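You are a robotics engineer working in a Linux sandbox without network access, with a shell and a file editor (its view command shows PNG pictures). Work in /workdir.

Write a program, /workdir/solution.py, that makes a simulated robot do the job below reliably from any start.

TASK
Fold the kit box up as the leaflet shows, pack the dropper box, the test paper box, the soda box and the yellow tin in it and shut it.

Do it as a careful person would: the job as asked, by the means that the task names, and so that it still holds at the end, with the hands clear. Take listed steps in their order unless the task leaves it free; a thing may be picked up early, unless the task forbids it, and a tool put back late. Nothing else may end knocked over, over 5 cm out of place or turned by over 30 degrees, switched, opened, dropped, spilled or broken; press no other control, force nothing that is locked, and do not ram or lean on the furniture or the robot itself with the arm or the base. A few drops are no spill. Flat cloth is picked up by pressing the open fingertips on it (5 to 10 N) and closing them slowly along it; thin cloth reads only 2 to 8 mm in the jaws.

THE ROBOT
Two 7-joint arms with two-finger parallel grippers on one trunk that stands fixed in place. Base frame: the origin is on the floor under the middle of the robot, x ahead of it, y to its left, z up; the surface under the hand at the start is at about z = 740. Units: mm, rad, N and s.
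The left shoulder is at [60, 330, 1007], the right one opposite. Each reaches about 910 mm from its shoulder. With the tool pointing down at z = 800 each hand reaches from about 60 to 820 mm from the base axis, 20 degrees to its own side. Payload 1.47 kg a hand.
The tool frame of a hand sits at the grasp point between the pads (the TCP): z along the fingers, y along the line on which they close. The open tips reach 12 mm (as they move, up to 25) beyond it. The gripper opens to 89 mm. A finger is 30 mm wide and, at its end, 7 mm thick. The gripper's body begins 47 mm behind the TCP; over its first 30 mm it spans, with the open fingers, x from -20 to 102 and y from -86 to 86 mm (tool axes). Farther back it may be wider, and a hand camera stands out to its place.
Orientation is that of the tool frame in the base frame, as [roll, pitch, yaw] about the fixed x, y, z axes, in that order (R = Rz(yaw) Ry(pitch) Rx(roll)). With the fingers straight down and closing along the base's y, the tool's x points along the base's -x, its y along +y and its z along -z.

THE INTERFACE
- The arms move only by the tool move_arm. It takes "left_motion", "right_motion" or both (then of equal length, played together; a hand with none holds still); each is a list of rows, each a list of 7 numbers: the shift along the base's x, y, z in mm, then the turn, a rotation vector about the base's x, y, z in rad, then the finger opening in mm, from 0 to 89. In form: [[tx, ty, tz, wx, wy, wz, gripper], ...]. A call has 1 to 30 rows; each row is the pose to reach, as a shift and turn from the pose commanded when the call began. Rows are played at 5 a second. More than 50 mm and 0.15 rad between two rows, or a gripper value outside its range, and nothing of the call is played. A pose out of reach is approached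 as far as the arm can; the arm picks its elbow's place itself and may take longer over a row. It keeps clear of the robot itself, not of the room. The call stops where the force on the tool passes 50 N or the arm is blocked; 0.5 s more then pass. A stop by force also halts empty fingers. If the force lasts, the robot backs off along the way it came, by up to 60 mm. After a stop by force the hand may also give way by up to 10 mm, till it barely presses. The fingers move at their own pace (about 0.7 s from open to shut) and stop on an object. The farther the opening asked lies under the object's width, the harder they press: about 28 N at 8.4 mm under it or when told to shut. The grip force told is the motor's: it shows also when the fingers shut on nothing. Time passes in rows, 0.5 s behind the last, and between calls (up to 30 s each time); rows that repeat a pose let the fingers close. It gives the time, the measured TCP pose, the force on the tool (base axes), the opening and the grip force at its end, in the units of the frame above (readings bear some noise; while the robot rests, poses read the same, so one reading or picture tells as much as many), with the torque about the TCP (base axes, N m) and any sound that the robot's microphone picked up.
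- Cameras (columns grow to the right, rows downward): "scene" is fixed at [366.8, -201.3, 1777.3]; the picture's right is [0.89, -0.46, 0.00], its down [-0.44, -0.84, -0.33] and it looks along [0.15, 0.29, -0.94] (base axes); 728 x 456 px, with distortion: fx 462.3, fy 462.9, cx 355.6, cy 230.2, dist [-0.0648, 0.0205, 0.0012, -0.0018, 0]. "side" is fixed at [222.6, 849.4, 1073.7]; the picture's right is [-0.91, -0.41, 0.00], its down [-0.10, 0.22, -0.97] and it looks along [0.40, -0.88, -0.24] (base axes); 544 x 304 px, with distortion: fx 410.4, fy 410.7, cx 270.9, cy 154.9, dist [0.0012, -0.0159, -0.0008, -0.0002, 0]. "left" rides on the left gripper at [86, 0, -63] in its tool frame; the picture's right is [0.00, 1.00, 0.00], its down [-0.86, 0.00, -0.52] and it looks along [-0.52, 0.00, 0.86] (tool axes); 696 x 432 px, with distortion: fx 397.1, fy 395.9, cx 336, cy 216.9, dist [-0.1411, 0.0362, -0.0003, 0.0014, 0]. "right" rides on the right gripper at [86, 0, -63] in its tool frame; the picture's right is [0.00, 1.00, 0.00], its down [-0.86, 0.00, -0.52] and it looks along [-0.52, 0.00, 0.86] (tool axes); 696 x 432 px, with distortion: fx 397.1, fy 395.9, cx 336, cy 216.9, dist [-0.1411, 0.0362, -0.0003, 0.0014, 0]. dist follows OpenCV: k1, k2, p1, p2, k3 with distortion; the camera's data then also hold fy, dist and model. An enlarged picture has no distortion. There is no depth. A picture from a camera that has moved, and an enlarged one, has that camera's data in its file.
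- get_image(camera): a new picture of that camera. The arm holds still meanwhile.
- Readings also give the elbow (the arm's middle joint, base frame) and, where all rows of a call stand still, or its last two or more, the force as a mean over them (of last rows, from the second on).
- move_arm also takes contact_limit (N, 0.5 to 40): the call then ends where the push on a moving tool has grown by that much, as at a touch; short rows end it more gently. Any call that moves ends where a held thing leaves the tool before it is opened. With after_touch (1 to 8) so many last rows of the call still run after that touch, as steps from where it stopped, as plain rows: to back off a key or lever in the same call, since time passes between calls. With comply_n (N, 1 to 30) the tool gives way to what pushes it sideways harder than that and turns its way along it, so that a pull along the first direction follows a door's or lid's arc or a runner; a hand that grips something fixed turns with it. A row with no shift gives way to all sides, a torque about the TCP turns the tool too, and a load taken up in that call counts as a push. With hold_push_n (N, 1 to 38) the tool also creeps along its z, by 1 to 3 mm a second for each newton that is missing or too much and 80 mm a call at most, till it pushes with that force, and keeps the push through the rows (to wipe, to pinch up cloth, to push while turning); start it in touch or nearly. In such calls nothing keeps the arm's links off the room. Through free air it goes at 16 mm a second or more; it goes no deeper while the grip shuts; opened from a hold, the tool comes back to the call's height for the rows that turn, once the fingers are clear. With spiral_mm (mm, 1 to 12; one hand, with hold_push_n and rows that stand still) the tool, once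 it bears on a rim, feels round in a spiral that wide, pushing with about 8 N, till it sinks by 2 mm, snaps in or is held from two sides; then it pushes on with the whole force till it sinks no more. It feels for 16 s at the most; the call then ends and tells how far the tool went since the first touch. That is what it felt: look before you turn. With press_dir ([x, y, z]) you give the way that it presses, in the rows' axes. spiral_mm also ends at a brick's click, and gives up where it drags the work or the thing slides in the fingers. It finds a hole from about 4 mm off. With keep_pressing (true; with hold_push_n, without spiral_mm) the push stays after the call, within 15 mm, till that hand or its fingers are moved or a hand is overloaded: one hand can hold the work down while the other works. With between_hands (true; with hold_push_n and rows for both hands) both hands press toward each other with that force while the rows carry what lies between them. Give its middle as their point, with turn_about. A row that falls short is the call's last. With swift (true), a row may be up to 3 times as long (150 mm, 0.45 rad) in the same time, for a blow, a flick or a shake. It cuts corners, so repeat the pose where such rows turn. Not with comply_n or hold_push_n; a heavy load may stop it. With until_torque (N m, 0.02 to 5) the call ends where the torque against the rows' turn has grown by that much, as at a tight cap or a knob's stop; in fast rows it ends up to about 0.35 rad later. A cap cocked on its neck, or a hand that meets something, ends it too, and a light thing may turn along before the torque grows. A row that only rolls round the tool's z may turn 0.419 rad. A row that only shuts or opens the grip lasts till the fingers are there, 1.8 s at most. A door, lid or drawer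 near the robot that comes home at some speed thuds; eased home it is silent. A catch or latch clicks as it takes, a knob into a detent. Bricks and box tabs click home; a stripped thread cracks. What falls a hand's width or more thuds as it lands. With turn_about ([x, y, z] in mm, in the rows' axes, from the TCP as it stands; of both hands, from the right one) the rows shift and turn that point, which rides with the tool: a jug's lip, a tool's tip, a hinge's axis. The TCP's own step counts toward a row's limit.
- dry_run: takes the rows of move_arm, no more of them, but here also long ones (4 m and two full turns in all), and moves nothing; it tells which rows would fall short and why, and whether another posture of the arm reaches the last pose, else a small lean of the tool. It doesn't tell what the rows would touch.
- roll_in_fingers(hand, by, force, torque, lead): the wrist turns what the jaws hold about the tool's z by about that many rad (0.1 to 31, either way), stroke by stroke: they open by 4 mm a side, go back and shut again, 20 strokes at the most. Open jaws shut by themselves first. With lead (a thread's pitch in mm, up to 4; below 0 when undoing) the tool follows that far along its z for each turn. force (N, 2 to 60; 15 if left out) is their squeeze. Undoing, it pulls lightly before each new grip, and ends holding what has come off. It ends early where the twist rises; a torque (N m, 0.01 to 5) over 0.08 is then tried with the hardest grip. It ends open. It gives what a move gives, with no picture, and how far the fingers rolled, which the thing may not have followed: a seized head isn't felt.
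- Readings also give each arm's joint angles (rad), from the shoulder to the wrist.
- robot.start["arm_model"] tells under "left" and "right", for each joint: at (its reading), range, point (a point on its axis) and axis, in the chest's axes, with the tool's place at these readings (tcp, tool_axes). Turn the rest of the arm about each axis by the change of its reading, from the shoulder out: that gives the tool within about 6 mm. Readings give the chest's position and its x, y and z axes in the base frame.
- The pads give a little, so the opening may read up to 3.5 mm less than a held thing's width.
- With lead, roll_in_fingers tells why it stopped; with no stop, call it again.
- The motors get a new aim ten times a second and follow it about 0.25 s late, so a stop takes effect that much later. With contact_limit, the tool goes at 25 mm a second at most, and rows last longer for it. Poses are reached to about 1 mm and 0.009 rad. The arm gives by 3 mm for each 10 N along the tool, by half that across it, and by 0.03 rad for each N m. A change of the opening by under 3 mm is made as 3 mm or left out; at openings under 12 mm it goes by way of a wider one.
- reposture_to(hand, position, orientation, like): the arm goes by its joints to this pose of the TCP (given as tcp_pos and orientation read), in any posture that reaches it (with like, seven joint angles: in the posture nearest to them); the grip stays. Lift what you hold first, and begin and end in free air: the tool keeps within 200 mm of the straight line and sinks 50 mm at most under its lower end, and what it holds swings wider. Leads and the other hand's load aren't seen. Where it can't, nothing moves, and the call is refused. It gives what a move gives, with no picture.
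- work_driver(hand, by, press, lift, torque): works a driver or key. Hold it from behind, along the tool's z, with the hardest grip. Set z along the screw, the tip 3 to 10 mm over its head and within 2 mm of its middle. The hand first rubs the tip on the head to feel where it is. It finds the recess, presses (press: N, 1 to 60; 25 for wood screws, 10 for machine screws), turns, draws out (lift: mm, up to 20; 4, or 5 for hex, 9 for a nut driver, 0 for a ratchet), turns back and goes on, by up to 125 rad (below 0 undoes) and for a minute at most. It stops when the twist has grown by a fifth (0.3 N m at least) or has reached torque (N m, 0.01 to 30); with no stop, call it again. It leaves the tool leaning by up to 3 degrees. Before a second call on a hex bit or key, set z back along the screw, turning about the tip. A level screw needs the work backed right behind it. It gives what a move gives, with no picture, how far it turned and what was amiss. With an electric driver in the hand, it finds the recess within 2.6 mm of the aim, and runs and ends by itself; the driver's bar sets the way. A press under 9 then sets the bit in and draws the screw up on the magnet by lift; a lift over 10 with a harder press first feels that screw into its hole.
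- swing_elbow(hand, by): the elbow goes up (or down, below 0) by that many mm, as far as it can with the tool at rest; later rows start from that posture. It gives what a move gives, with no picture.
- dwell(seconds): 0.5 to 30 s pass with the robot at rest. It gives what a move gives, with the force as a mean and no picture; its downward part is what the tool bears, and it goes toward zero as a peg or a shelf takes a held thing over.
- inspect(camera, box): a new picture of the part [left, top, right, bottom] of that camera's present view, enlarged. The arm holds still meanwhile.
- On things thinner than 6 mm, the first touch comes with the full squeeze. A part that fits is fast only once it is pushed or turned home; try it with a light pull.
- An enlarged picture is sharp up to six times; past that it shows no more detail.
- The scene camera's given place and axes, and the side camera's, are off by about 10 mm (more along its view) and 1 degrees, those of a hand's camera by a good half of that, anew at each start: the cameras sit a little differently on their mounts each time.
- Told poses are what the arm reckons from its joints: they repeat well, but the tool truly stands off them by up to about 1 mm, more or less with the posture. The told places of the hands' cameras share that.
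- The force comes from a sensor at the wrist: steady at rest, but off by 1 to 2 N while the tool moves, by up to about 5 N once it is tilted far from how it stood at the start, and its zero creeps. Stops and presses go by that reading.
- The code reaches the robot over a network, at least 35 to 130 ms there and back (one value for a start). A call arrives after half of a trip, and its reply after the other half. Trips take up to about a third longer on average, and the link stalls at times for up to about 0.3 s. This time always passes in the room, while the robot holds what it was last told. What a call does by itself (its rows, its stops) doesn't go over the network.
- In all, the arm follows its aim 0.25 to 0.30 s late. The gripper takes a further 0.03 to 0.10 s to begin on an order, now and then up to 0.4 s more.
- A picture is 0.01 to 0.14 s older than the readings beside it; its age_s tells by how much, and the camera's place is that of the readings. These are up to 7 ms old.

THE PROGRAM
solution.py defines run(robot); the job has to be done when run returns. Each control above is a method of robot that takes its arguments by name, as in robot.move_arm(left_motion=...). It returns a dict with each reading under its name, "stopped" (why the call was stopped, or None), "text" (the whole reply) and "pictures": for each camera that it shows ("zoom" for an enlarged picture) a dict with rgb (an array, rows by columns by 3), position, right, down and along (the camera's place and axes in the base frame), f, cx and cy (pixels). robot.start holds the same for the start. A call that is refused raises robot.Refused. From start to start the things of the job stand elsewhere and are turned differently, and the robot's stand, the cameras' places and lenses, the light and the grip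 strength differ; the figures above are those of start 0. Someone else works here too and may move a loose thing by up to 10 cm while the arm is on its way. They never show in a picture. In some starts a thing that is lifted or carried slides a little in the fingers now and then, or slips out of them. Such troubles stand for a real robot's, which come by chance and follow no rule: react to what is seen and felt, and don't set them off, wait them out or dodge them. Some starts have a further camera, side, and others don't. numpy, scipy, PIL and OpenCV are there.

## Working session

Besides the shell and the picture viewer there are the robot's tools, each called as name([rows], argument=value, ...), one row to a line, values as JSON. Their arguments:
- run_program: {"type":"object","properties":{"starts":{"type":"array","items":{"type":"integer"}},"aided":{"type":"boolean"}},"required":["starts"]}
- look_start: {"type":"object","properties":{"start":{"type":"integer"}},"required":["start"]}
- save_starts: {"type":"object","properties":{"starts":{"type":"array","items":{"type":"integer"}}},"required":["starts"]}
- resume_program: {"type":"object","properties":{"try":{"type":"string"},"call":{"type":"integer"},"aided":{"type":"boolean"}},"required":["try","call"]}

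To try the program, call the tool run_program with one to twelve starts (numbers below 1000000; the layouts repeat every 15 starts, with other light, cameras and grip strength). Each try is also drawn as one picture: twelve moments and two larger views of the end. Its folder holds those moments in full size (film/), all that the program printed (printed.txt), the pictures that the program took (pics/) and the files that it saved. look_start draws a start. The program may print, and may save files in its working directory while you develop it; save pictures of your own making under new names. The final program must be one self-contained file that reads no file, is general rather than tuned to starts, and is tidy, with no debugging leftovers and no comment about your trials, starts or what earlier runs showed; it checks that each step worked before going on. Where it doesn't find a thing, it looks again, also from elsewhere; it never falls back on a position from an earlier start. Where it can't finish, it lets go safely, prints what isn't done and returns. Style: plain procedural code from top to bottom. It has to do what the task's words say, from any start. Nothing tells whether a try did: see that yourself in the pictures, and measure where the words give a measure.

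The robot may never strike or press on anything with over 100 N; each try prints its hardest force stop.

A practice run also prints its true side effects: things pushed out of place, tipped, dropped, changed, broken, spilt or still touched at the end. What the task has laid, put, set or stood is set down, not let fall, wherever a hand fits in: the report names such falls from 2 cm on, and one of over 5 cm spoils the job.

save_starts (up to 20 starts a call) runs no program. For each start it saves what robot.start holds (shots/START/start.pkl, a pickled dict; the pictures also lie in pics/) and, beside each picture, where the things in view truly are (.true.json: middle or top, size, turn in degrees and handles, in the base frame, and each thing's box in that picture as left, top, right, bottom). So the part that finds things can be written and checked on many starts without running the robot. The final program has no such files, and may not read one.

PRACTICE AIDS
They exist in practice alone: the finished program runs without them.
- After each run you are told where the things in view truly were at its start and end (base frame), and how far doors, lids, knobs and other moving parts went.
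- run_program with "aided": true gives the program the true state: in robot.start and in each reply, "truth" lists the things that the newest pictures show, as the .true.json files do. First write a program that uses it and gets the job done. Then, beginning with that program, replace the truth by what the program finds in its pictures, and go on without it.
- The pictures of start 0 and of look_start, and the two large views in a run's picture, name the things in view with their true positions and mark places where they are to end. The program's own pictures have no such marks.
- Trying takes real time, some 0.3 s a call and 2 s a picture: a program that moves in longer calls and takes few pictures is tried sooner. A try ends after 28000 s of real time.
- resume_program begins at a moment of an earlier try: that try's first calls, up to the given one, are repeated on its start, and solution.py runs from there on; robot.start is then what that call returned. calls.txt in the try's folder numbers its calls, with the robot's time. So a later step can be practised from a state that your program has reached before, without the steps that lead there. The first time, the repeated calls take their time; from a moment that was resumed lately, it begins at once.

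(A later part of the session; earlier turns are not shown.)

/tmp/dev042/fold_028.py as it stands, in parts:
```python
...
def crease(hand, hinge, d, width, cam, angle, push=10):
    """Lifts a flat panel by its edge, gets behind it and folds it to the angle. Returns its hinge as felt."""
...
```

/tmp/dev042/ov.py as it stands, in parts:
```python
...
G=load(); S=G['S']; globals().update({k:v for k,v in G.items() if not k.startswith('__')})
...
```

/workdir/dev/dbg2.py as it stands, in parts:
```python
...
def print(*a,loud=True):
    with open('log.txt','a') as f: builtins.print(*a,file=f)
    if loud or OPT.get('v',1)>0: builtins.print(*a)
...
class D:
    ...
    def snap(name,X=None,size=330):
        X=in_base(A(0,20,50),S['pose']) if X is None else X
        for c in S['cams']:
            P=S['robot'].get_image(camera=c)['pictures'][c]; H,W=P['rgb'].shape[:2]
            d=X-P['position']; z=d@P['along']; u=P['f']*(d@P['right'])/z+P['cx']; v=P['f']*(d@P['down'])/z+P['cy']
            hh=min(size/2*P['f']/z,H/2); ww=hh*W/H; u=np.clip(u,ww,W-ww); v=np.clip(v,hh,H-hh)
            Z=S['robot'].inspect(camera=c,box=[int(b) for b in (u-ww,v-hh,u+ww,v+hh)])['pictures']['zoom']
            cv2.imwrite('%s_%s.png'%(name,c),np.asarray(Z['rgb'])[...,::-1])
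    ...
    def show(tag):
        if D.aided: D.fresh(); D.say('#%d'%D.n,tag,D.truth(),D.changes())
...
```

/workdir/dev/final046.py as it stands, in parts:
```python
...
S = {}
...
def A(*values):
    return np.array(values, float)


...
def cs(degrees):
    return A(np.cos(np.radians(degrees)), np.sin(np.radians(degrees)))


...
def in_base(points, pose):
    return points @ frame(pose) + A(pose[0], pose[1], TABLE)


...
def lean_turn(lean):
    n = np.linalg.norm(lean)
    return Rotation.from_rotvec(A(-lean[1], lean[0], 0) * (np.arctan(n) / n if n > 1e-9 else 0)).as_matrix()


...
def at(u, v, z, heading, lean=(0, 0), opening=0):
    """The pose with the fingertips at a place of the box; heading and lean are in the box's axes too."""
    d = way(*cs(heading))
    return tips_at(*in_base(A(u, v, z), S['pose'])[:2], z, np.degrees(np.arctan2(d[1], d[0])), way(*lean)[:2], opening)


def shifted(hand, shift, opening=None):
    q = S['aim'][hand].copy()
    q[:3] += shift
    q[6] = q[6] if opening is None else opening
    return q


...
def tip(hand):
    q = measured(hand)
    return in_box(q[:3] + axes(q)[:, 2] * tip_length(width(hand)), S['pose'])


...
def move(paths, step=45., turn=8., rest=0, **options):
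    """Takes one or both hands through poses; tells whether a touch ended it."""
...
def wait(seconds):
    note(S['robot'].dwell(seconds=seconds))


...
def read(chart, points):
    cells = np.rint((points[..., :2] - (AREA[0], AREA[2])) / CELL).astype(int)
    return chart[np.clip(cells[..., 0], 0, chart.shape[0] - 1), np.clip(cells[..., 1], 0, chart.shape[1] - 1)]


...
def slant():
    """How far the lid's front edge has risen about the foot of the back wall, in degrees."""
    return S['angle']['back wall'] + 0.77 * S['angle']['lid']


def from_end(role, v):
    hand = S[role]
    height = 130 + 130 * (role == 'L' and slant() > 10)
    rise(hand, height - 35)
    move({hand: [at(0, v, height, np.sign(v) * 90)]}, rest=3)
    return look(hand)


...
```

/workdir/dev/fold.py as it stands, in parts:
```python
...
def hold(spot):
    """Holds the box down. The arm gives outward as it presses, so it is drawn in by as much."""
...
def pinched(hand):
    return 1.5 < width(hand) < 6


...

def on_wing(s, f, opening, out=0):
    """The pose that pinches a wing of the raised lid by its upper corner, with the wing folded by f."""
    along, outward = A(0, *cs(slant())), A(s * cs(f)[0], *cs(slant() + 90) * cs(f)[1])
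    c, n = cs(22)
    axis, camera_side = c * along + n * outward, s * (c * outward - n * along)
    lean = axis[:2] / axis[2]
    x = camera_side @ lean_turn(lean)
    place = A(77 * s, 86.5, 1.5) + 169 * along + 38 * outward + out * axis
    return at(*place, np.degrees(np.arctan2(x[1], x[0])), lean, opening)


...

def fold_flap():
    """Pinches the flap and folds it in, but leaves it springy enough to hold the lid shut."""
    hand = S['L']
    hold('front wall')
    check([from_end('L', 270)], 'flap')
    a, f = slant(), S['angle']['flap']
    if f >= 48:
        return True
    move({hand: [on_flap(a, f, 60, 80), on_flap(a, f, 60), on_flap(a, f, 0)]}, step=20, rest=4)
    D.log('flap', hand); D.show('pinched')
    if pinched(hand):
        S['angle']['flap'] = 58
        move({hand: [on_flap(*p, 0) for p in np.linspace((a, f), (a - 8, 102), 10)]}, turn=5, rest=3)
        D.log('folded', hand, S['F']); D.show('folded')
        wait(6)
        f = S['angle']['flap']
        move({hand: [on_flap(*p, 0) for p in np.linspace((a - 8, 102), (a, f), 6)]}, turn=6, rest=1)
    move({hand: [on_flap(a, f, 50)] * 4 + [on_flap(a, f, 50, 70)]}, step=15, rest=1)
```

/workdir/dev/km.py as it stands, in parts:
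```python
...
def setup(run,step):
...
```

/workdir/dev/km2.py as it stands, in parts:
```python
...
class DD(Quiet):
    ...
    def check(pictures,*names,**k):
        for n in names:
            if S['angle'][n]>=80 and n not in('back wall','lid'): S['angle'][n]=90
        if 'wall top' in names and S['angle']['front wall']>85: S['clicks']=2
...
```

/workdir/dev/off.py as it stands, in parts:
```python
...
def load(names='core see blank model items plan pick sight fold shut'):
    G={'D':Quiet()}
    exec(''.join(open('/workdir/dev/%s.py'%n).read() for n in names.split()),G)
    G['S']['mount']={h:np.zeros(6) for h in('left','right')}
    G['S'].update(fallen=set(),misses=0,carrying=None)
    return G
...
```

```bash
cd /workdir/dev; sed -n 1,45p blank.py; cat kin.py; diff bak046/fold.py fold.py | head -70; diff bak046/shut.py shut.py
```

```text
# The blank

def blank_panels():
    """Each panel of the flat blank: its parent, a point of its hinge, its way out from there and its outline."""
    both = lambda half: half + [(-u, v) for u, v in half[::-1]]
    panels = {
        'floor': (None, (0, 0), (0, 0), both([(81.5, -86.6), (81.5, 86.5)])),
        'front wall': ('floor', (0, -86.6), (0, -1), both([(82.3, -134.8), (82.3, -86.6)])),
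        'wall top': ('front wall', (0, -134.8), (0, -1), both([(78, -141.7), (78, -134.8)])),
        'inner wall': ('wall top', (0, -141.7), (0, -1), both([(62, -186.5), (74.5, -186.5), (78, -141.7)])),
        'back wall': ('floor', (0, 86.5), (0, 1), both([(81, 86.5), (81, 134.8)])),
        'lid': ('back wall', (0, 134.8), (0, 1), both([(77, 134.8), (77, 297.4)])),
        'flap': ('lid', (0, 297.4), (0, 1), both([(71.4, 297.4), (60, 335.4)]))}
    for s in (1, -1):
        for name, parent, hinge, d, outline in (
                ('side', 'floor', (81.5, 0), (1, 0), [(81.5, -83), (128, -83), (128, 83), (81.5, 83)]),
                ('front ear', ('side', s), (105, -83), (0, -1), [(84, -142), (115.5, -142), (126, -123), (126, -83), (84, -83)]),
                ('back ear', ('side', s), (105, 83), (0, 1), [(84.3, 83), (126.3, 83), (126.3, 117), (116, 136), (84.3, 136)]),
                ('wing', 'lid', (77, 216), (1, 0), [(77, 140.5), (84, 142.5), (91, 147), (101, 157.5), (108, 169.5),
                                                    (115.5, 184.5), (115.5, 274), (77, 289.5)])):
            panels[name, s] = (parent, A(*hinge) * (s, 1), A(*d) * (s, 1), (A(*outline) * (s, 1))[::s])
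    return {name: (parent, A(*hinge, 1.5), A(*d, 0), A(*outline)) for name, (parent, hinge, d, outline) in panels.items()}


PANELS = blank_panels()


def within(outline, points, margin=0):
    """Which points lie in a convex outline that runs anticlockwise."""
    outward = (outline[np.arange(len(outline)) - 1] - outline)[:, ::-1] * (-1, 1)
    return (points[..., :2] @ outward.T <= (outline * outward).sum(1) + margin * np.hypot(*outward.T)).all(-1)


def on_blank(points):
    return np.any([within(panel[3], points) for panel in PANELS.values()], 0)


def rim(outline, spacing=4.):
    """Points along an outline and the outward normals there."""
    points, normals = [], []
    for a, b in zip(outline, np.roll(outline, -1, 0)):
        n = max(int(np.linalg.norm(b - a) / spacing), 1)
        points += [a + (b - a) * (k + 0.5) / n for k in range(n)]
import numpy as np, pickle
from scipy.spatial.transform import Rotation as Rot
from scipy.spatial import cKDTree
def rv(v):
    a=np.linalg.norm(v)
    if a<1e-12: return np.eye(3)
    x,y,z=np.asarray(v)/a; K=np.array([[0,-z,y],[z,0,-x],[-y,x,0]]); return np.eye(3)+np.sin(a)*K+(1-np.cos(a))*K@K
AM=pickle.load(open('/workdir/shots/0/start.pkl','rb'))['arm_model']
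AM={h:{k:np.array(v,float) for k,v in m.items()} for h,m in AM.items()}
CH=np.array([0,0,1007.])
def fk(h,q):
    m=AM[h]; R=np.eye(3); t=np.zeros(3); P=[];Z=[]
    for a,p,d in zip(m['axis'],m['point'],np.asarray(q)-m['at']):
        a=a/np.linalg.norm(a)
        P.append(R@p+t+CH); Z.append(R@a); r=rv(a*d); t=t+R@(p-r@p); R=R@r
    return R@m['tcp']+t+CH,R@m['tool_axes'].T,np.array(P),np.array(Z)
def ik(h,q,p,R,it=30):
    q=np.array(q,float); lo,hi=AM[h]['range'].T
    for _ in range(it):
        pp,RR,P,Z=fk(h,q)
        e=np.r_[(p-pp)/300,Rot.from_matrix(R@RR.T).as_rotvec()]
        n=np.linalg.norm(e)
        if n<2e-3: break
        if n>0.3: e*=0.3/n
        J=np.vstack([np.cross(Z,pp-P).T/300,Z.T])
        free=np.ones(7)
        for k in range(3):
            Jf=J*free; dq=Jf.T@np.linalg.solve(Jf@Jf.T+0.002*np.eye(6),e)
            bad=((q+dq>hi)|(q+dq<lo))&(free>0)
            if not bad.any(): break
            free[bad]=0
        q=np.clip(q+dq,lo,hi)
    pp,RR,P,Z=fk(h,q)
    return q,np.linalg.norm(p-pp),np.linalg.norm(Rot.from_matrix(R@RR.T).as_rotvec())
if __name__=='__main__':
    for s in (0,1,6,12):
        d=pickle.load(open(f'/workdir/shots/{s}/start.pkl','rb'))
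        for h in ('left','right'):
            p,R,P,Z=fk(h,d[h+'_joint angles']); Rt=Rot.from_euler('xyz',d[h+'_orientation']).as_matrix()
            print(h,p.round(1),d[h+'_tcp_pos'],Rot.from_matrix(R.T@Rt).as_rotvec().round(3),d[h+'_joint angles'])
157c157
<     """Folds a side, a wing or the flap so far past upright that it springs back to about upright."""
---
>     """Folds a side or the flap up from the table, so far that it springs back to the angle that is wanted."""
160,162c160,161
<     role, spot, v = ('F', 'floor rear', -35) if name[0] == 'side' else ('L', 'lid', 245)
<     hand, hinge, d = S[role], A(hinge[0], v) if d[0] else hinge[:2], d[:2]
<     heading = np.sign(v) * 90 * abs(d[0])
---
>     role, spot, post, v, heading = ('L', 'lid', 290, hinge[1], 0) if name == 'flap' else ('F', 'floor rear', -150, -35, -90)
>     hand, hinge, d = S[role], A(hinge[0], v), d[:2]
164c163
<     check([from_end(role, -150 if role == 'F' else 290)], name)
---
>     check([from_end(role, post)], name)
168c167
<         check([from_end(role, -150 if role == 'F' else 290)])
---
>         check([from_end(role, post)])
173c172
<     move({hand: [finger(hinge, d, s, z, heading) for s, z in path]}, step=14, rest=1)
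---
>     move({hand: [finger(hinge, d, s, z, heading) for s, z in path if s > length * cs(end)[0]]}, step=14, rest=1)
175c174
<     S['angle'][name] = 80
---
>     S['angle'][name] = 0.55 * end
210c209
<     if 1.5 < width(hand) < 6:
---
>     if pinched(hand):
266a266,276
> def pinched(hand):
>     return 1.5 < width(hand) < 6
> 
> 
> def on_flap(a, f, opening, out=0, aside=0):
>     """The pose that pinches the flap, with the lid slanting by a and the flap folded by f."""
>     along = cs(a + f)
>     v, z = A(86.5, 1.5) + 211 * cs(a) + (16 + out) * along + aside * cs(a + f - 90)
>     return at(0, v, z, 0, (-0.15 * (a > 70), along[0] / along[1]), opening)
> 
> 
268c278
<     """Pinches the flap and lifts the lid by it until the back wall stands."""
---
>     """Pinches the flap and lifts the lid by it until the back wall stands. The flap is straightened on the way."""
270,274c280
< 
<     def pose(a, opening, out=0):
<         c, s = cs(a)
<         n, t = cs(np.interp(a, (50, 100), (0, 22)))
<         return at(0, 86.5 + 211 * c - (20 + out) * t, 1.5 + 211 * s + (20 + out) * n, 0, (-0.5 * t, -t / n), opening)
---
>     pose = lambda a, *rest: on_flap(a, np.interp(a, (0, 50, 100), (55, 5, -5)), *rest)
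282,285c288,292
<     move({hand: [pose(start, 60, 70), pose(start, 60), pose(start, 0)]}, step=25, rest=3)
<     D.log('flap', hand)
<     if 1.5 < width(hand) < 6:
<         S['angle'].update({'back wall': 40, 'flap': 50})
---
>     move({hand: [pose(start, 30, 90, 15), pose(start, 30, 30, 15)]}, step=25, rest=1)
>     move({hand: [pose(start, *p) for p in ((30, 12, 15), (16, 4, 8), (6, 0, 2), (0, 0, 0))]}, step=3, rest=3)
>     D.log('flap', hand); D.show('pinched'); D.snap('flap', in_base(A(0, 300, 20), S['pose']), 200)
>     if pinched(hand):
>         S['angle'].update({'back wall': 40, 'flap': 16})
292c299
<     move({hand: [pose(start, 80), pose(start, 80), pose(start, 80, 70)]}, step=15, rest=1)
---
>     move({hand: [pose(start, 30, 12), pose(start, 30, 12), pose(start, 30, 80)]}, step=15, rest=1)
23a24
>     release()
198,200c199
<         for s in (1, -1):
<             persist('folding a wing', fold_panel, ('wing', s), 155, 6, 84)
<         persist('folding the flap', fold_panel, 'flap', 163, 6, 60)
---
>         persist('turning up the flap as a handle', fold_panel, 'flap', 58, 0.5, 22)
201a201,203
>         for s in (1, -1):
>             persist('folding a wing', fold_wing, s)
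>         persist('folding the flap', fold_flap)
```

```bash
cd /workdir/dev; cp fold.py /tmp/fold_before.py; python3 - <<'E'
src=open('fold.py').read()
a=src.index('def on_wing('); b=src.index('def fold_flap(')
new='''def on_wing(s, f, tilt, opening, out=0):
    """The pose that pinches a wing of the raised lid by its upper corner, folded by f, with the hand tilted off its crease."""
    along, outward = A(0, *cs(slant())), A(s * cs(f)[0], *cs(slant() + 90) * cs(f)[1])
    c, n = cs(tilt)
    axis, camera_side = c * along + n * outward, CAM[s] * (c * outward - n * along)
    lean = axis[:2] / axis[2]
    x = camera_side @ lean_turn(lean)
    place = A(77 * s, 86.5, 1.5) + 180 * along + 34 * outward + (out - 12) * axis
    return at(*place, np.degrees(np.arctan2(x[1], x[0])), lean, opening)
CAM={1:1,-1:-1}; T0={1:0,-1:20}


def fold_wing(s):
    """Pinches a wing and rolls it so far past square that it springs back to about square.
    The grip is changed half way: the first one is in reach, the second keeps the hand off the lid."""
    hand = S['L']
    hold('front wall')
    check([from_end('L', 270)], ('wing', s))
    f, tilt = S['angle']['wing', s], T0[s]
    if f >= 84:
        return True
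    move({hand: [on_wing(s, f, tilt, 50, 110), on_wing(s, f, tilt, 50, 40)]}, step=30, rest=1)
    move({hand: [on_wing(s, f, tilt, 50), on_wing(s, f, tilt, 0)]}, step=10, rest=4)
    D.log('wing', hand); D.show('pinched'); D.snap('wing%d' % D.n, in_base(A(60 * s, 220, 110), S['pose']), 220)
    if pinched(hand):
        S['angle']['wing', s] = 88
        move({hand: [on_wing(s, a, tilt, 0) for a in np.linspace(f, 88, 12)]}, turn=6, rest=1)
        D.log('half', hand); D.show('half')
        f, tilt = 88, 35
        move({hand: [on_wing(s, f, a, 8) for a in np.linspace(T0[s], tilt, 5)] + [on_wing(s, f, tilt, 0)]}, turn=6, rest=4)
        D.log('regrip', hand); D.show('regrip')
        move({hand: [on_wing(s, a, tilt, 0) for a in np.linspace(f, 150, 10)]}, turn=5, rest=3)
        D.log('rolled', hand, S['F']); D.show('rolled'); D.snap('rolled%d' % D.n, in_base(A(60 * s, 220, 110), S['pose']), 220)
        wait(20)
        move({hand: [on_wing(s, a, tilt, 0) for a in np.linspace(150, f, 8)]}, turn=6, rest=1)
    move({hand: [on_wing(s, f, tilt, 30)] * 4 + [on_wing(s, f, tilt, 30, 90)]}, step=15, rest=1)


'''
open('fold.py','w').write(src[:a]+new+src[b:])
E
cat ov.py | head -20; cat > km4.py <<'E'
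"""kinematic mock of the lid steps over the range of box places"""
from km2 import *
import km, builtins
def lid(run,x,y,verbose=False):
    setup(run,11); rb=S['robot']; S['hold_w']=0; S.update(fallen={},swung=False,nudges={})
    S['pose']=A(x,y*S['mirror'],S['pose'][2]); S['goal']=S['pose'].copy(); S['holding']=None
    def feel(hand,depth,limit=2.5): G['move']({hand:[shifted(hand,A(0,0,-0.6*depth))]},step=3); return True
    G['feel_down']=feel
    if 'width0' not in G: G['width0']=G['width']
    G['width']=lambda h: max(G['width0'](h),3)
    G['print']=lambda *a: None
    out=[]
    for what,f,a in (('handle',G['fold_panel'],('flap',58,0.5,22)),('back',G['raise_back'],()),('far',G['fold_wing'],(1,)),('near',G['fold_wing'],(-1,)),('flap',G['fold_flap'],())):
        rb.low=np.full(7,9.); st=rb.stalls
        try: G['persist'](what,f,*a,rounds=2)
        except Exception as e: out.append('FAIL')
        out.append('%s:%s%s'%(what,' '.join('j%d=%.2f'%(k+1,m) for k,m in enumerate(rb.low) if m<0.35),' STALL'*(rb.stalls>st)))
    print(run,S['mirror'],x,y,'resets',rb.resets,'turn %.3f'%rb.turn,*out,flush=True)
if __name__=='__main__':
    exec(os.environ.get('SET',''),G)
    for run in sys.argv[1:]:
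        for x,y in ((455,-9),(455,-137),(505,-73),(550,-9),(550,-120),(595,-50),(595,-90)): lid(run,x,y)
E
sed -i 's/^import km, builtins/import km, builtins, os/' km4.py; nproc
(python3 km4.py 045_start62 > /tmp/a.txt 2>&1 & SET="CAM={1:1,-1:1};T0={1:0,-1:0}" python3 km4.py 045_start62 > /tmp/b.txt 2>&1 & python3 km4.py 045_start61 > /tmp/c.txt 2>&1; wait); cut -c1-200 /tmp/a.txt | head -30; echo; cut -c1-200 /tmp/b.txt | head -30;  echo; cut -c1-200 /tmp/c.txt | head -30
```

```text
from lk import *
G=load(); S=G['S']; globals().update({k:v for k,v in G.items() if not k.startswith('__')})
def placed0(name,angles):
    parent,hinge,d,_=PANELS[name]
    if parent is None: return np.eye(3),np.zeros(3)
    R,t=placed0(parent,angles)
    turn=Rotation.from_rotvec(np.cross(d,(0,0,1))*np.radians(angles[name])).as_matrix()
    return R@turn,R@(hinge-turn@hinge)+t
def use(d):
    S.update(mount=d['mount'],white=d['white'],mirror=d['mirror'],pose=d['pose'].copy(),angle=dict(d['guess']),holding=d['holding'],locked=d.get('locked',d['guess']['front wall']>85 and 'front' not in d['what']))
    return soft(d['picture'])
def overlay(P,pose,ang,k=2,gain=1):
    im=cv2.resize(np.clip(np.asarray(P['rgb'],float)*gain,0,255).astype(np.uint8),None,fx=k,fy=k,interpolation=cv2.INTER_CUBIC)
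    for n in PANELS:
        R,t=placed0(n,ang)
        pts,_=rim(PANELS[n][3],5)
        for z,c in((0,(255,0,0)),(3,(0,255,0))):
            px=project(P,in_base(lifted(pts,z)@R.T+t,pose))
            for x,y in (px+0.5)*k-0.5:
                if 0<=x<im.shape[1] and 0<=y<im.shape[0]: cv2.circle(im,(int(round(x)),int(round(y))),1,c,-1) if k>1.5 else im.__setitem__((min(int(round(y)),im.shape[0]-1),min(int(round(x)),im.shape[1]-1)),c)
2
045_start62 -1 455 -9 resets 1 turn 0.144 handle: back: far:j7=0.01 near:j4=0.06 flap:
045_start62 -1 455 -137 resets 0 turn 0.144 handle: back: far:j7=0.01 near:j4=0.01 flap:
045_start62 -1 505 -73 resets 0 turn 0.144 handle: back: far:j7=0.01 near:j4=0.21 flap:
045_start62 -1 550 -9 resets 0 turn 0.144 handle: back: far:j7=0.01 near: flap:
045_start62 -1 550 -120 resets 1 turn 0.144 handle: back: far:j7=0.08 near:j4=0.28 flap:
045_start62 -1 595 -50 resets 0 turn 0.144 handle: back: far:j7=0.10 near: flap:
045_start62 -1 595 -90 resets 0 turn 0.144 handle: back: far:j7=0.22 near: flap:

045_start62 -1 455 -9 resets 1 turn 0.144 handle: back: far:j7=0.01 near:j2=0.05 flap:
045_start62 -1 455 -137 resets 0 turn 0.144 handle: back: far:j7=0.01 near:j4=0.30 j7=0.00 flap:
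045_start62 -1 505 -73 resets 1 turn 0.144 handle: back: far:j7=0.01 near:j7=0.02 flap:
045_start62 -1 550 -9 resets 0 turn 0.144 handle: back: far:j7=0.01 near:j7=0.04 flap:
045_start62 -1 550 -120 resets 1 turn 0.144 handle: back: far:j7=0.08 near:j1=0.32 j7=0.01 flap:
045_start62 -1 595 -50 resets 0 turn 0.144 handle: back: far:j7=0.10 near:j7=0.03 flap:
045_start62 -1 595 -90 resets 0 turn 0.144 handle: back: far:j7=0.22 near:j7=0.00 flap:

045_start61 1 455 -9 resets 1 turn 0.144 handle: back: far:j7=0.02 near:j4=0.04 flap:
045_start61 1 455 -137 resets 0 turn 0.144 handle: back: far:j7=0.02 near:j4=0.01 flap:
045_start61 1 505 -73 resets 0 turn 0.144 handle: back: far:j7=0.01 near:j4=0.19 flap:
045_start61 1 550 -9 resets 0 turn 0.144 handle: back: far:j7=0.03 near: flap:
045_start61 1 550 -120 resets 1 turn 0.144 handle: back: far:j7=0.16 near:j4=0.26 flap:
045_start61 1 595 -50 resets 0 turn 0.144 handle: back: far:j7=0.08 near: flap:
045_start61 1 595 -90 resets 0 turn 0.144 handle: back: far: near: flap:
```

```bash
cd /workdir/dev; cat > km5.py <<'E'
from km4 import *
def spy():
    m0=R.move_arm
    def m(s,**k):
        r=m0(s,**k); h=S['L']
        if h+'_motion' in k and S.get('what') in ('far','near'): print('  ',S['what'],S['aim'][h].round(1),'->',tip(h).round(),s.q[h].round(2))
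        return r
    R.move_arm=m
np.set_printoptions(suppress=True,linewidth=200)
exec(os.environ.get('SET',''),G)
spy(); lid(sys.argv[1],float(sys.argv[2]),float(sys.argv[3])); print(kin.AM['left']['range'].T)
E
python3 km5.py 045_start61 455 -73 | cut -c1-200
```

```text
   far [ 540.   420.  1002.1  420.     0.     0.    89. ] -> [ 77. 494. 250.] [ 0.8 -0.2 -0.4  2.1 -0.1  1.3  1.9]
   far [ 459.6  197.  1024.4  449.     0.     0.     0. ] -> [  0. 270. 260.] [ 0.8 -0.2 -0.4  2.1 -0.1  1.3  1.9]
   far [ 459.6  197.  1024.4  449.     0.     0.     0. ] -> [  0. 270. 260.] [ 0.6  0.5 -0.7  1.9  1.2  1.4 -0.8]
   far [570.5 188.3 889.8 359.    0.    1.2  50. ] -> [111. 245. 135.] [ 0.6  0.5 -0.7  2.   1.3  1.3 -0.8]
   far [570.  158.9 865.1 359.    0.    1.2   0. ] -> [111. 215. 109.] [ 0.6  0.3 -0.6  2.1  1.2  1.2 -2.2]
   far [536.8 137.6 891.2 271.    0.    1.2   0. ] -> [ 78. 193. 135.] [ 0.9  0.2 -0.7  2.   0.5  0.9 -1.6]
   far [537.  131.4 895.2 270.5   0.    0.3   0. ] -> [ 78. 199. 132.] [ 1.9 -0.5 -1.4  2.6  0.9 -0.2 -3. ]
   far [500.2 145.2 879.4 222.5  -0.7   0.6   0. ] -> [ 54. 208. 121.] [ 1.2  0.3 -1.   2.   0.7  1.  -1.7]
   far [537.  131.4 895.2 270.5   0.    0.3   0. ] -> [ 78. 199. 131.] [ 1.3  0.2 -1.1  1.9  0.5  1.2 -1.6]
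   far [539.2 154.8 982.5 270.5   0.    0.3  30. ] -> [ 80. 223. 218.] [ 1.3  0.2 -1.1  1.9  0.5  1.2 -1.6]
   far [539.2 154.8 989.  270.5   0.    0.3  30. ] -> [ 80. 222. 225.] [ 1.2 -0.3 -0.8  2.1 -0.2  1.3  2. ]
   near [ 459.6  197.  1024.4  449.     0.     0.     0. ] -> [  0. 270. 260.] [ 1.1  0.2 -1.4  1.9  0.2  1.2  0.7]
   near [ 539.6  419.5 1002.1  420.    -0.    -0.    89. ] -> [ 76. 494. 250.] [ 0.  -0.2  0.3  2.1  0.1  1.2  1.8]
   near [ 459.6  197.  1024.4  449.     0.     0.     0. ] -> [  0. 270. 260.] [ 0.5 -0.8 -0.5  3.1  1.1  0.5 -0.7]
   near [331.1 190.1 887.8 368.4  -0.5   1.2  50. ] -> [-120.  245.  134.] [ 0.9 -0.6 -0.6  3.   1.6  0.3 -1.1]
   near [343.8 162.2 864.7 368.4  -0.5   1.2   0. ] -> [-106.  216.  110.] [ 0.4 -0.3 -0.   2.7  0.8  0.8  1.3]
   near [380.3 137.  893.9 447.3  -0.    0.6   0. ] -> [-78. 197. 133.] [ 0.3 -0.3  0.1  2.6  0.4  0.7  1.7]
   near [380.1 134.1 895.2 447.5  -0.    0.3   0. ] -> [-78. 200. 132.] [0.2 0.2 0.  2.1 0.6 1.4 2.3]
   near [417.3 146.6 879.4 495.5   0.7   0.6   0. ] -> [-53. 208. 121.] [ 0.3 -0.3  0.1  2.6  0.4  0.7  1.7]
   near [380.1 134.1 895.2 447.5  -0.    0.3   0. ] -> [-77. 200. 132.] [ 0.3 -0.5  0.1  2.5  0.3  1.1  1.7]
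   near [378.7 157.5 982.5 447.5  -0.    0.3  30. ] -> [-80. 223. 219.] [ 0.3 -0.5  0.1  2.5  0.3  1.1  1.7]
   near [378.7 157.5 988.9 447.5  -0.    0.3  30. ] -> [-79. 223. 225.] [ 0.2 -0.2  0.1  2.1  0.   1.2  1.9]
045_start61 1 455.0 -73.0 resets 1 turn 0.144 handle: back: far:j7=0.01 near:j4=0.00 flap:
[[-3.1 -2.  -3.1 -0.1 -3.1 -1.7 -3.1]
 [ 3.1  2.1  3.1  3.2  3.1  3.1  3.1]]
```

```bash
cd /workdir/dev; python3 - <<'E'
src=open('fold.py').read()
a=src.index('def on_wing('); b=src.index('def fold_flap(')
new='''def on_wing(s, a, f, tilt, opening, out=0):
    """The pose that pinches a wing's upper corner, with the lid slanting by a, the wing folded by f and the hand tilted off its crease."""
    (along, outward), (steep, aside) = ((A(0, *cs(b)), A(s * cs(f)[0], *cs(b + 90) * cs(f)[1])) for b in (a, max(a, UP - tilt * (f > 80))))
    c, n = cs(tilt)
    axis, camera_side = c * steep + n * aside, CAM[s] * (c * aside - n * steep)
    lean = axis[:2] / axis[2]
    x = camera_side @ lean_turn(lean)
    place = A(77 * s, 86.5, 1.5) + 182 * along + 34 * outward + (out - 12) * axis
    return at(*place, np.degrees(np.arctan2(x[1], x[0])), lean, opening)
CAM={1:1,-1:-1}; T0={1:0,-1:8}; UP=70


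def fold_wing(s):
    """Lifts the lid by a wing and rolls the wing so far past square that it springs back to about square.
    The grip is changed half way: the first one is in easy reach, the second keeps the hand off the lid."""
    hand = S['L']
    hold('front wall')
    check([from_end('L', 270)], ('wing', s))
    a, f, tilt = slant(), S['angle']['wing', s], T0[s]
    if f >= 84:
        return True
    move({hand: [on_wing(s, a, f, tilt, 56, 110), on_wing(s, a, f, tilt, 56, 40)]}, step=30, rest=1)
    move({hand: [on_wing(s, b, f, tilt, opening) for b, opening in np.linspace((a, 56), (UP, 12), 6)] + [on_wing(s, UP, f, tilt, 0)]}, step=10, rest=4)
    D.log('wing', hand); D.show('pinched'); D.snap('wing%d' % D.n, in_base(A(60 * s, 170, 150), S['pose']), 220)
    if pinched(hand):
        S['angle']['wing', s] = 88
        move({hand: [on_wing(s, UP, g, tilt, 0) for g in np.linspace(f, 88, 12)]}, turn=6, rest=1)
        D.log('half', hand); D.show('half')
        f, tilt = 88, 35
        move({hand: [on_wing(s, UP, f, t, 8) for t in np.linspace(T0[s], tilt, 5)] + [on_wing(s, UP, f, tilt, 0)]}, turn=6, rest=4)
        D.log('regrip', hand); D.show('regrip')
        move({hand: [on_wing(s, UP, g, tilt, 0) for g in np.linspace(f, 150, 10)]}, turn=5, rest=3)
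        D.log('rolled', hand, S['F']); D.show('rolled'); D.snap('rolled%d' % D.n, in_base(A(60 * s, 170, 150), S['pose']), 220)
        wait(20)
        move({hand: [on_wing(s, UP, g, tilt, 0) for g in np.linspace(150, f, 8)]}, turn=6, rest=1)
    move({hand: [on_wing(s, b, f, tilt, 0) for b in np.linspace(UP, a, 5)]}, step=15, turn=5)
    move({hand: [on_wing(s, a, f, tilt, 40)] * 4 + [on_wing(s, a, f, tilt, 40, 90)]}, step=15, rest=1)


'''
open('fold.py','w').write(src[:a]+new+src[b:])
E
sed -i "s/print('  ',S\['what'\],S\['aim'\]\[h\].round(1),'->',tip(h).round(),s.q\[h\].round(2))/print('  ',S['what'],S['aim'][h].round(1),'->',tip(h).round(),*['%.2f'%v for v in s.q[h]])/" km5.py
python3 km5.py 045_start61 455 -73 | cut -c1-200; python3 km4.py 045_start62 2>&1 | cut -c1-200 | head -20
```

```text
   far [ 540.   420.  1002.1  420.     0.     0.    89. ] -> [ 77. 494. 250.] 0.78 -0.21 -0.42 2.08 -0.09 1.26 1.95
   far [ 459.6  197.  1024.4  449.     0.     0.     0. ] -> [  0. 270. 260.] 0.78 -0.21 -0.42 2.08 -0.09 1.26 1.95
   far [ 459.6  197.  1024.4  449.     0.     0.     0. ] -> [  0. 270. 260.] 0.70 0.29 -0.56 1.94 0.61 0.99 -0.20
   far [570.1 168.  905.2 359.    0.    0.4  56. ] -> [111. 235. 145.] 0.81 0.33 -0.51 1.84 0.60 0.99 -0.02
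   far [568.6  78.  924.1 359.    0.    0.4   0. ] -> [111. 144. 161.] 0.74 0.22 -0.33 1.92 0.50 0.93 -1.42
   far [535.3  46.7 935.8 271.    0.    0.4   0. ] -> [ 78. 112. 173.] 0.93 0.48 -0.39 1.51 -0.04 1.34 -0.97
   far [535.4  39.3 936.1 270.8   0.   -0.3   0. ] -> [ 78. 119. 173.] 1.01 -0.02 -0.41 2.34 -0.66 0.46 -1.40
   far [498.7  59.2 929.1 214.4  -0.6   0.    0. ] -> [ 54. 132. 168.] 0.94 0.48 -0.40 1.51 -0.03 1.34 -0.98
   far [535.4  39.3 936.1 270.8   0.   -0.3   0. ] -> [ 78. 120. 172.] 0.67 0.21 -0.39 2.03 0.43 0.91 -1.54
   far [537.  132.9 896.5 270.5   0.    0.3   0. ] -> [ 78. 201. 133.] 0.65 0.10 -0.43 1.91 0.33 1.13 -1.48
   far [539.2 156.1 983.  270.5   0.    0.3  40. ] -> [ 80. 224. 220.] 0.65 0.10 -0.43 1.90 0.33 1.14 -1.47
   far [539.2 156.1 988.2 270.5   0.    0.3  40. ] -> [ 80. 224. 225.] 0.62 -0.20 -0.27 2.08 -0.06 1.25 1.92
   near [ 459.6  197.  1024.4  449.     0.     0.     0. ] -> [  0. 270. 260.] 0.62 -0.20 -0.27 2.08 -0.06 1.25 1.92
   near [ 459.6  197.  1024.4  449.     0.     0.     0. ] -> [  0. 270. 260.] 0.89 -0.73 -0.58 2.88 -0.17 0.63 0.52
   near [341.3 171.7 904.7 360.4  -0.1   0.4  56. ] -> [-115.  235.  145.] 1.10 -0.52 -0.48 2.73 -0.06 0.55 0.69
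   near [344.9  81.8 924.  360.4  -0.1   0.4   0. ] -> [-109.  144.  161.] 0.88 -0.20 -0.21 2.39 0.16 0.83 2.08
   near [378.8  47.7 936.2 447.1  -0.    0.2   0. ] -> [-78. 114. 172.] 0.91 0.03 -0.08 2.07 -0.20 1.22 2.44
   near [378.5  42.  936.1 447.2  -0.   -0.3   0. ] -> [-78. 119. 173.] 0.72 0.33 -0.23 1.73 0.31 1.56 2.91
   near [415.9  60.6 929.1 503.7   0.6   0.    0. ] -> [-54. 132. 168.] 0.92 0.03 -0.08 2.07 -0.20 1.22 2.44
   near [378.5  42.  936.1 447.2  -0.   -0.3   0. ] -> [-78. 119. 172.] 0.83 -0.33 -0.38 2.62 0.17 0.70 1.86
   near [380.1 135.6 896.5 447.5  -0.    0.3   0. ] -> [-78. 200. 133.] 0.76 -0.51 -0.35 2.49 0.07 1.00 1.93
   near [378.7 158.8 983.  447.5  -0.    0.3  40. ] -> [-80. 224. 220.] 0.76 -0.52 -0.34 2.42 0.07 1.09 1.95
   near [ 378.7  158.8 1013.1  447.5   -0.     0.3   40. ] -> [-80. 224. 250.] 0.68 0.06 -0.89 1.89 0.05 1.21 0.82
   near [ 539.6  419.5 1002.1  420.    -0.    -0.    89. ] -> [ 76. 494. 250.] 0.01 -0.20 0.28 2.08 0.06 1.25 1.82
045_start61 1 455.0 -73.0 resets 1 turn 0.144 handle: back: far: near:j4=0.25 j7=0.15 flap:
[[-3.1 -2.  -3.1 -0.1 -3.1 -1.7 -3.1]
 [ 3.1  2.1  3.1  3.2  3.1  3.1  3.1]]
045_start62 -1 455 -9 resets 1 turn 0.144 handle: back: far: near:j4=0.23 j7=0.25 flap:
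045_start62 -1 455 -137 resets 1 turn 0.144 handle: back: far: near:j4=0.34 j7=0.09 flap:
045_start62 -1 505 -73 resets 0 turn 0.144 handle: back: far: near:j7=0.18 flap:
045_start62 -1 550 -9 resets 0 turn 0.144 handle: back: far: near:j7=0.28 flap:
   stall far right 6 [627.   9. 936.] [ 0.6  1.3 -0.2  0.1 -0.1  1.9 -1.1]
   stall far right 10 [628.  10. 937.] [ 0.6  1.3 -0.2  0.1 -0.1  1.9 -1.2]
   stall far right 9 [632. -17. 931.] [ 0.5  1.3 -0.1  0.   0.   1.9 -1.1]
045_start62 -1 550 -120 resets 1 turn 0.144 handle: back: far:j4=0.06 STALL near:j7=0.28 flap:
   stall far right 6 [672. -62. 936.] [ 0.5  1.3 -0.2  0.1 -0.   1.8 -1.2]
   stall far right 10 [674. -61. 937.] [ 0.5  1.3 -0.2  0.1 -0.1  1.8 -1.3]
045_start62 -1 595 -50 resets 0 turn 0.144 handle: back: far:j4=0.17 STALL near:j7=0.35 flap:
   stall far right 15 [677. -22. 937.] [ 0.6  1.  -0.1  0.6 -0.1  1.6 -1.1]
   stall far right 27 [677. -21. 936.] [ 0.5  1.3 -0.2  0.  -0.   1.9 -1.1]
   stall far right 8 [653. -34. 929.] [ 0.5  1.3 -0.2  0.  -0.   1.9 -1.2]
   stall far right 3 [668. -26. 933.] [ 0.6  1.1 -0.2  0.4 -0.   1.7 -1.1]
   stall far right 5 [665. -27. 958.] [ 0.6  1.1 -0.2  0.5 -0.   1.7 -1.1]
045_start62 -1 595 -90 resets 1 turn 0.144 handle: back: far:j4=0.08 STALL near:j7=0.30 flap:
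```

```bash
cd /workdir/dev; python3 - <<'E'
src=open('fold.py').read()
a=src.index('def on_wing('); b=src.index('def fold_flap(')
new='''def on_wing(s, a, f, tilt, opening, out=0, steep=0):
    """The pose that pinches a wing's upper corner, with the lid slanting by a, the wing folded by f and the hand tilted off its crease."""
    wing = lambda a: (A(0, *cs(a)), A(s * cs(f)[0], *cs(a + 90) * cs(f)[1]))
    axis, camera_side = A(cs(tilt), s * cs(tilt + 90)) @ wing(max(a, steep))
    lean = axis[:2] / axis[2]
    x = camera_side @ lean_turn(lean)
    place = A(77 * s, 86.5, 1.5) + A(182, 34) @ wing(a) + (out - 12) * axis
    return at(*place, np.degrees(np.arctan2(x[1], x[0])), lean, opening)
T0={1:0,-1:8}; UP=70; UP2=45; UP3=50


def fold_wing(s):
    """Lifts the lid by a wing and rolls the wing so far past square that it springs back to about square.
    The grip is changed half way: the first one is in easy reach, the second keeps the hand off the lid."""
    hand = S['L']
    path = lambda first, last, count=10: [on_wing(s, *p) for p in np.linspace(first, last, count)]
    hold('front wall')
    check([from_end('L', 270)], ('wing', s))
    a, f, tilt = slant(), S['angle']['wing', s], T0[s]
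    if f >= 84:
        return True
    move({hand: path((a, f, tilt, 56, 110, UP), (a, f, tilt, 56, 40, UP), 2)}, step=30, rest=1)
    move({hand: path((a, f, tilt, 56, 0, UP), (UP, f, tilt, 12, 0, UP), 6) + [on_wing(s, UP, f, tilt, 0)]}, step=10, rest=4)
    D.log('wing', hand); D.show('pinched'); D.snap('wing%d' % D.n, in_base(A(60 * s, 170, 150), S['pose']), 220)
    held = pinched(hand)
    move({hand: path((UP, f, tilt, 0), (UP2, 88, tilt, 0), 12)}, turn=6, rest=1)
    D.log('half', hand); D.show('half')
    move({hand: path((UP2, 88, tilt, 8), (UP2, 88, 35, 8), 5) + [on_wing(s, UP2, 88, 35, 0)]}, turn=6, rest=4)
    D.log('regrip', hand); D.show('regrip')
    S['angle']['wing', s] = 88
    move({hand: path((UP2, 88, 35, 0), (UP3, 150, 35, 0))}, turn=5, rest=3)
    D.log('rolled', hand, S['F']); D.show('rolled'); D.snap('rolled%d' % D.n, in_base(A(60 * s, 170, 150), S['pose']), 220)
    wait(20)
    move({hand: path((UP3, 150, 35, 0), (a, 88, 35, 0))}, turn=6, rest=1)
    move({hand: [on_wing(s, a, 88, 35, 40)] * 4 + [on_wing(s, a, 88, 35, 40, 90)]}, step=15, rest=1)


'''
open('fold.py','w').write(src[:a]+new+src[b:])
E
(python3 km5.py 045_start61 455 -73 | cut -c1-200 > /tmp/a.txt &  python3 km4.py 045_start62 2>&1 | cut -c1-200 | head -20 > /tmp/b.txt; wait); cat /tmp/a.txt /tmp/b.txt
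python3 - <<'E'
import pickle,glob,numpy as np
for f in sorted(glob.glob('/workdir/runs/04[45]_start*/state_11.pkl')):
    s=pickle.load(open(f,'rb')); print(f.split('/')[3], int(f.split('/')[3][9:])%15, s['mirror'], s['goal'].round(), s['pose'].round(), round(s['edge']), s['n'], s['cams'])
E
```

```text
   far [ 540.   420.  1002.1  420.     0.     0.    89. ] -> [ 77. 494. 250.] 0.78 -0.21 -0.42 2.08 -0.09 1.26 1.95
   far [ 459.6  197.  1024.4  449.     0.     0.     0. ] -> [  0. 270. 260.] 0.78 -0.21 -0.42 2.08 -0.09 1.26 1.95
   far [ 459.6  197.  1024.4  449.     0.     0.     0. ] -> [  0. 270. 260.] 0.70 0.29 -0.56 1.94 0.61 0.99 -0.20
   far [570.1 168.  905.2 359.    0.    0.4  56. ] -> [111. 235. 145.] 0.81 0.33 -0.51 1.84 0.60 0.99 -0.02
   far [568.6  78.  924.1 359.    0.    0.4   0. ] -> [111. 144. 161.] 0.47 0.23 -0.36 2.10 1.06 1.05 -2.10
   far [536.6 125.5 903.  271.    0.    1.    0. ] -> [ 78. 182. 146.] 0.72 0.22 -0.39 1.98 0.32 0.95 -1.41
   far [536.7 118.9 906.4 270.6   0.    0.2   0. ] -> [ 78. 189. 143.] 1.08 -0.09 -0.56 2.61 0.52 -0.02 -2.46
   far [499.7 120.5 901.9 219.8  -0.6   0.4   0. ] -> [ 54. 186. 142.] 0.72 0.22 -0.44 2.03 0.45 0.91 -1.55
   far [537.  132.9 896.5 270.5   0.    0.3   0. ] -> [ 78. 200. 133.] 0.70 0.10 -0.48 1.91 0.34 1.13 -1.48
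   far [539.2 156.1 983.  270.5   0.    0.3  40. ] -> [ 80. 224. 220.] 0.70 0.10 -0.48 1.90 0.34 1.14 -1.48
   far [539.2 156.1 988.2 270.5   0.    0.3  40. ] -> [ 80. 224. 225.] 0.67 -0.20 -0.32 2.08 -0.07 1.25 1.93
   near [ 459.6  197.  1024.4  449.     0.     0.     0. ] -> [  0. 270. 260.] 0.67 -0.20 -0.32 2.08 -0.07 1.25 1.93
   near [ 459.6  197.  1024.4  449.     0.     0.     0. ] -> [  0. 270. 260.] 0.93 -0.74 -0.62 2.88 -0.22 0.64 0.56
   near [341.3 171.7 904.7 360.4  -0.1   0.4  56. ] -> [-115.  235.  145.] 1.14 -0.53 -0.52 2.73 -0.11 0.56 0.73
   near [344.9  81.8 924.  360.4  -0.1   0.4   0. ] -> [-109.  144.  161.] 1.09 -0.44 -0.78 2.69 0.54 0.62 1.43
   near [380.2 126.9 904.1 447.1   0.    0.8   0. ] -> [-78. 183. 145.] 0.88 -0.30 -0.36 2.55 0.05 0.77 2.02
   near [379.9 121.6 906.4 447.5  -0.    0.2   0. ] -> [-78. 189. 143.] 0.76 0.24 -0.51 2.00 0.54 1.45 2.44
   near [416.9 121.9 901.9 498.3   0.6   0.4   0. ] -> [-54. 186. 142.] 0.86 -0.33 -0.41 2.62 0.15 0.70 1.88
   near [380.1 135.6 896.5 447.5  -0.    0.3   0. ] -> [-78. 200. 133.] 0.79 -0.51 -0.38 2.49 0.06 1.00 1.94
   near [378.7 158.8 983.  447.5  -0.    0.3  40. ] -> [-80. 224. 220.] 0.79 -0.53 -0.37 2.42 0.05 1.09 1.96
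   near [ 378.7  158.8 1013.1  447.5   -0.     0.3   40. ] -> [-80. 224. 250.] 0.72 0.07 -0.93 1.89 0.06 1.21 0.82
   near [ 539.6  419.5 1002.1  420.    -0.    -0.    89. ] -> [ 76. 494. 250.] 0.01 -0.20 0.28 2.08 0.06 1.25 1.82
045_start61 1 455.0 -73.0 resets 1 turn 0.144 handle: back: far: near:j4=0.25 flap:
[[-3.1 -2.  -3.1 -0.1 -3.1 -1.7 -3.1]
 [ 3.1  2.1  3.1  3.2  3.1  3.1  3.1]]
045_start62 -1 455 -9 resets 1 turn 0.144 handle: back: far: near:j4=0.23 flap:
045_start62 -1 455 -137 resets 1 turn 0.144 handle: back: far: near:j4=0.34 flap:
045_start62 -1 505 -73 resets 0 turn 0.144 handle: back: far:j7=0.29 near: flap:
045_start62 -1 550 -9 resets 0 turn 0.144 handle: back: far:j7=0.10 near: flap:
045_start62 -1 550 -120 resets 0 turn 0.144 handle: back: far: near: flap:
045_start62 -1 595 -50 resets 0 turn 0.144 handle: back: far: near: flap:
045_start62 -1 595 -90 resets 0 turn 0.144 handle: back: far: near: flap:
044_start35 5 -1 [506.  57. 180.] [502.  59. 181.] 414 246 ['scene', 'side']
044_start37 7 -1 [458.  49. 180.] [464.  58. 186.] 366 367 ['scene', 'side']
044_start41 11 -1 [554.  73. 180.] [558.  72. 180.] 462 279 ['scene', 'side']
044_start45 0 -1 [506.  81. 180.] [510.  85. 184.] 414 329 ['scene', 'side']
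044_start46 1 1 [506. -73. 360.] [504. -77.  -1.] 414 264 ['scene', 'side']
044_start47 2 -1 [458.  25. 180.] [458.  24. 182.] 366 247 ['scene', 'side']
044_start48 3 1 [506. -65.   0.] [503. -64.  -1.] 414 259 ['scene', 'side']
044_start49 4 -1 [554.  73. 180.] [558.  72. 182.] 462 259 ['scene', 'side']
044_start53 8 -1 [506.  73. 180.] [503.  74. 182.] 414 291 ['scene', 'side']
044_start54 9 1 [ 554. -113.    0.] [ 555. -117.   -2.] 462 272 ['scene', 'side']
044_start55 10 -1 [592.  73. 180.] [598.  73. 178.] 514 293 ['scene', 'side']
044_start57 12 1 [554. -73.  -0.] [553. -73.  -3.] 462 317 ['scene', 'side']
045_start45 0 -1 [506.  81. 180.] [503.  83. 183.] 414 310 ['scene', 'side']
045_start54 9 1 [ 554. -113.    0.] [ 556. -118.   -1.] 462 275 ['scene', 'side']
045_start61 1 1 [506. -73. 360.] [506. -77.  -1.] 414 265 ['scene', 'side']
045_start62 2 -1 [458.  25. 180.] [456.  24. 182.] 366 247 ['scene', 'side']
045_start63 3 1 [506. -65.  -0.] [505. -66.   0.] 414 258 ['scene', 'side']
045_start65 5 -1 [506.  57. 180.] [507.  60. 181.] 414 244 ['scene', 'side']
045_start66 6 -1 [506.  73. 180.] [503.  71. 182.] 414 266 ['scene', 'side']
045_start68 8 -1 [506.  73. 180.] [504.  73. 182.] 414 285 ['scene', 'side']
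045_start70 10 -1 [590.  73. 180.] [588.  72. 179.] 510 255 ['scene', 'side']
045_start71 11 -1 [554.  73. 180.] [556.  72. 181.] 462 287 ['scene', 'side']
045_start73 13 -1 [506.  73. 180.] [507.  70. 182.] 414 230 ['scene', 'side']
045_start74 14 -1 [506.  73. 180.] [505.  78. 184.] 414 320 ['scene', 'side']
```

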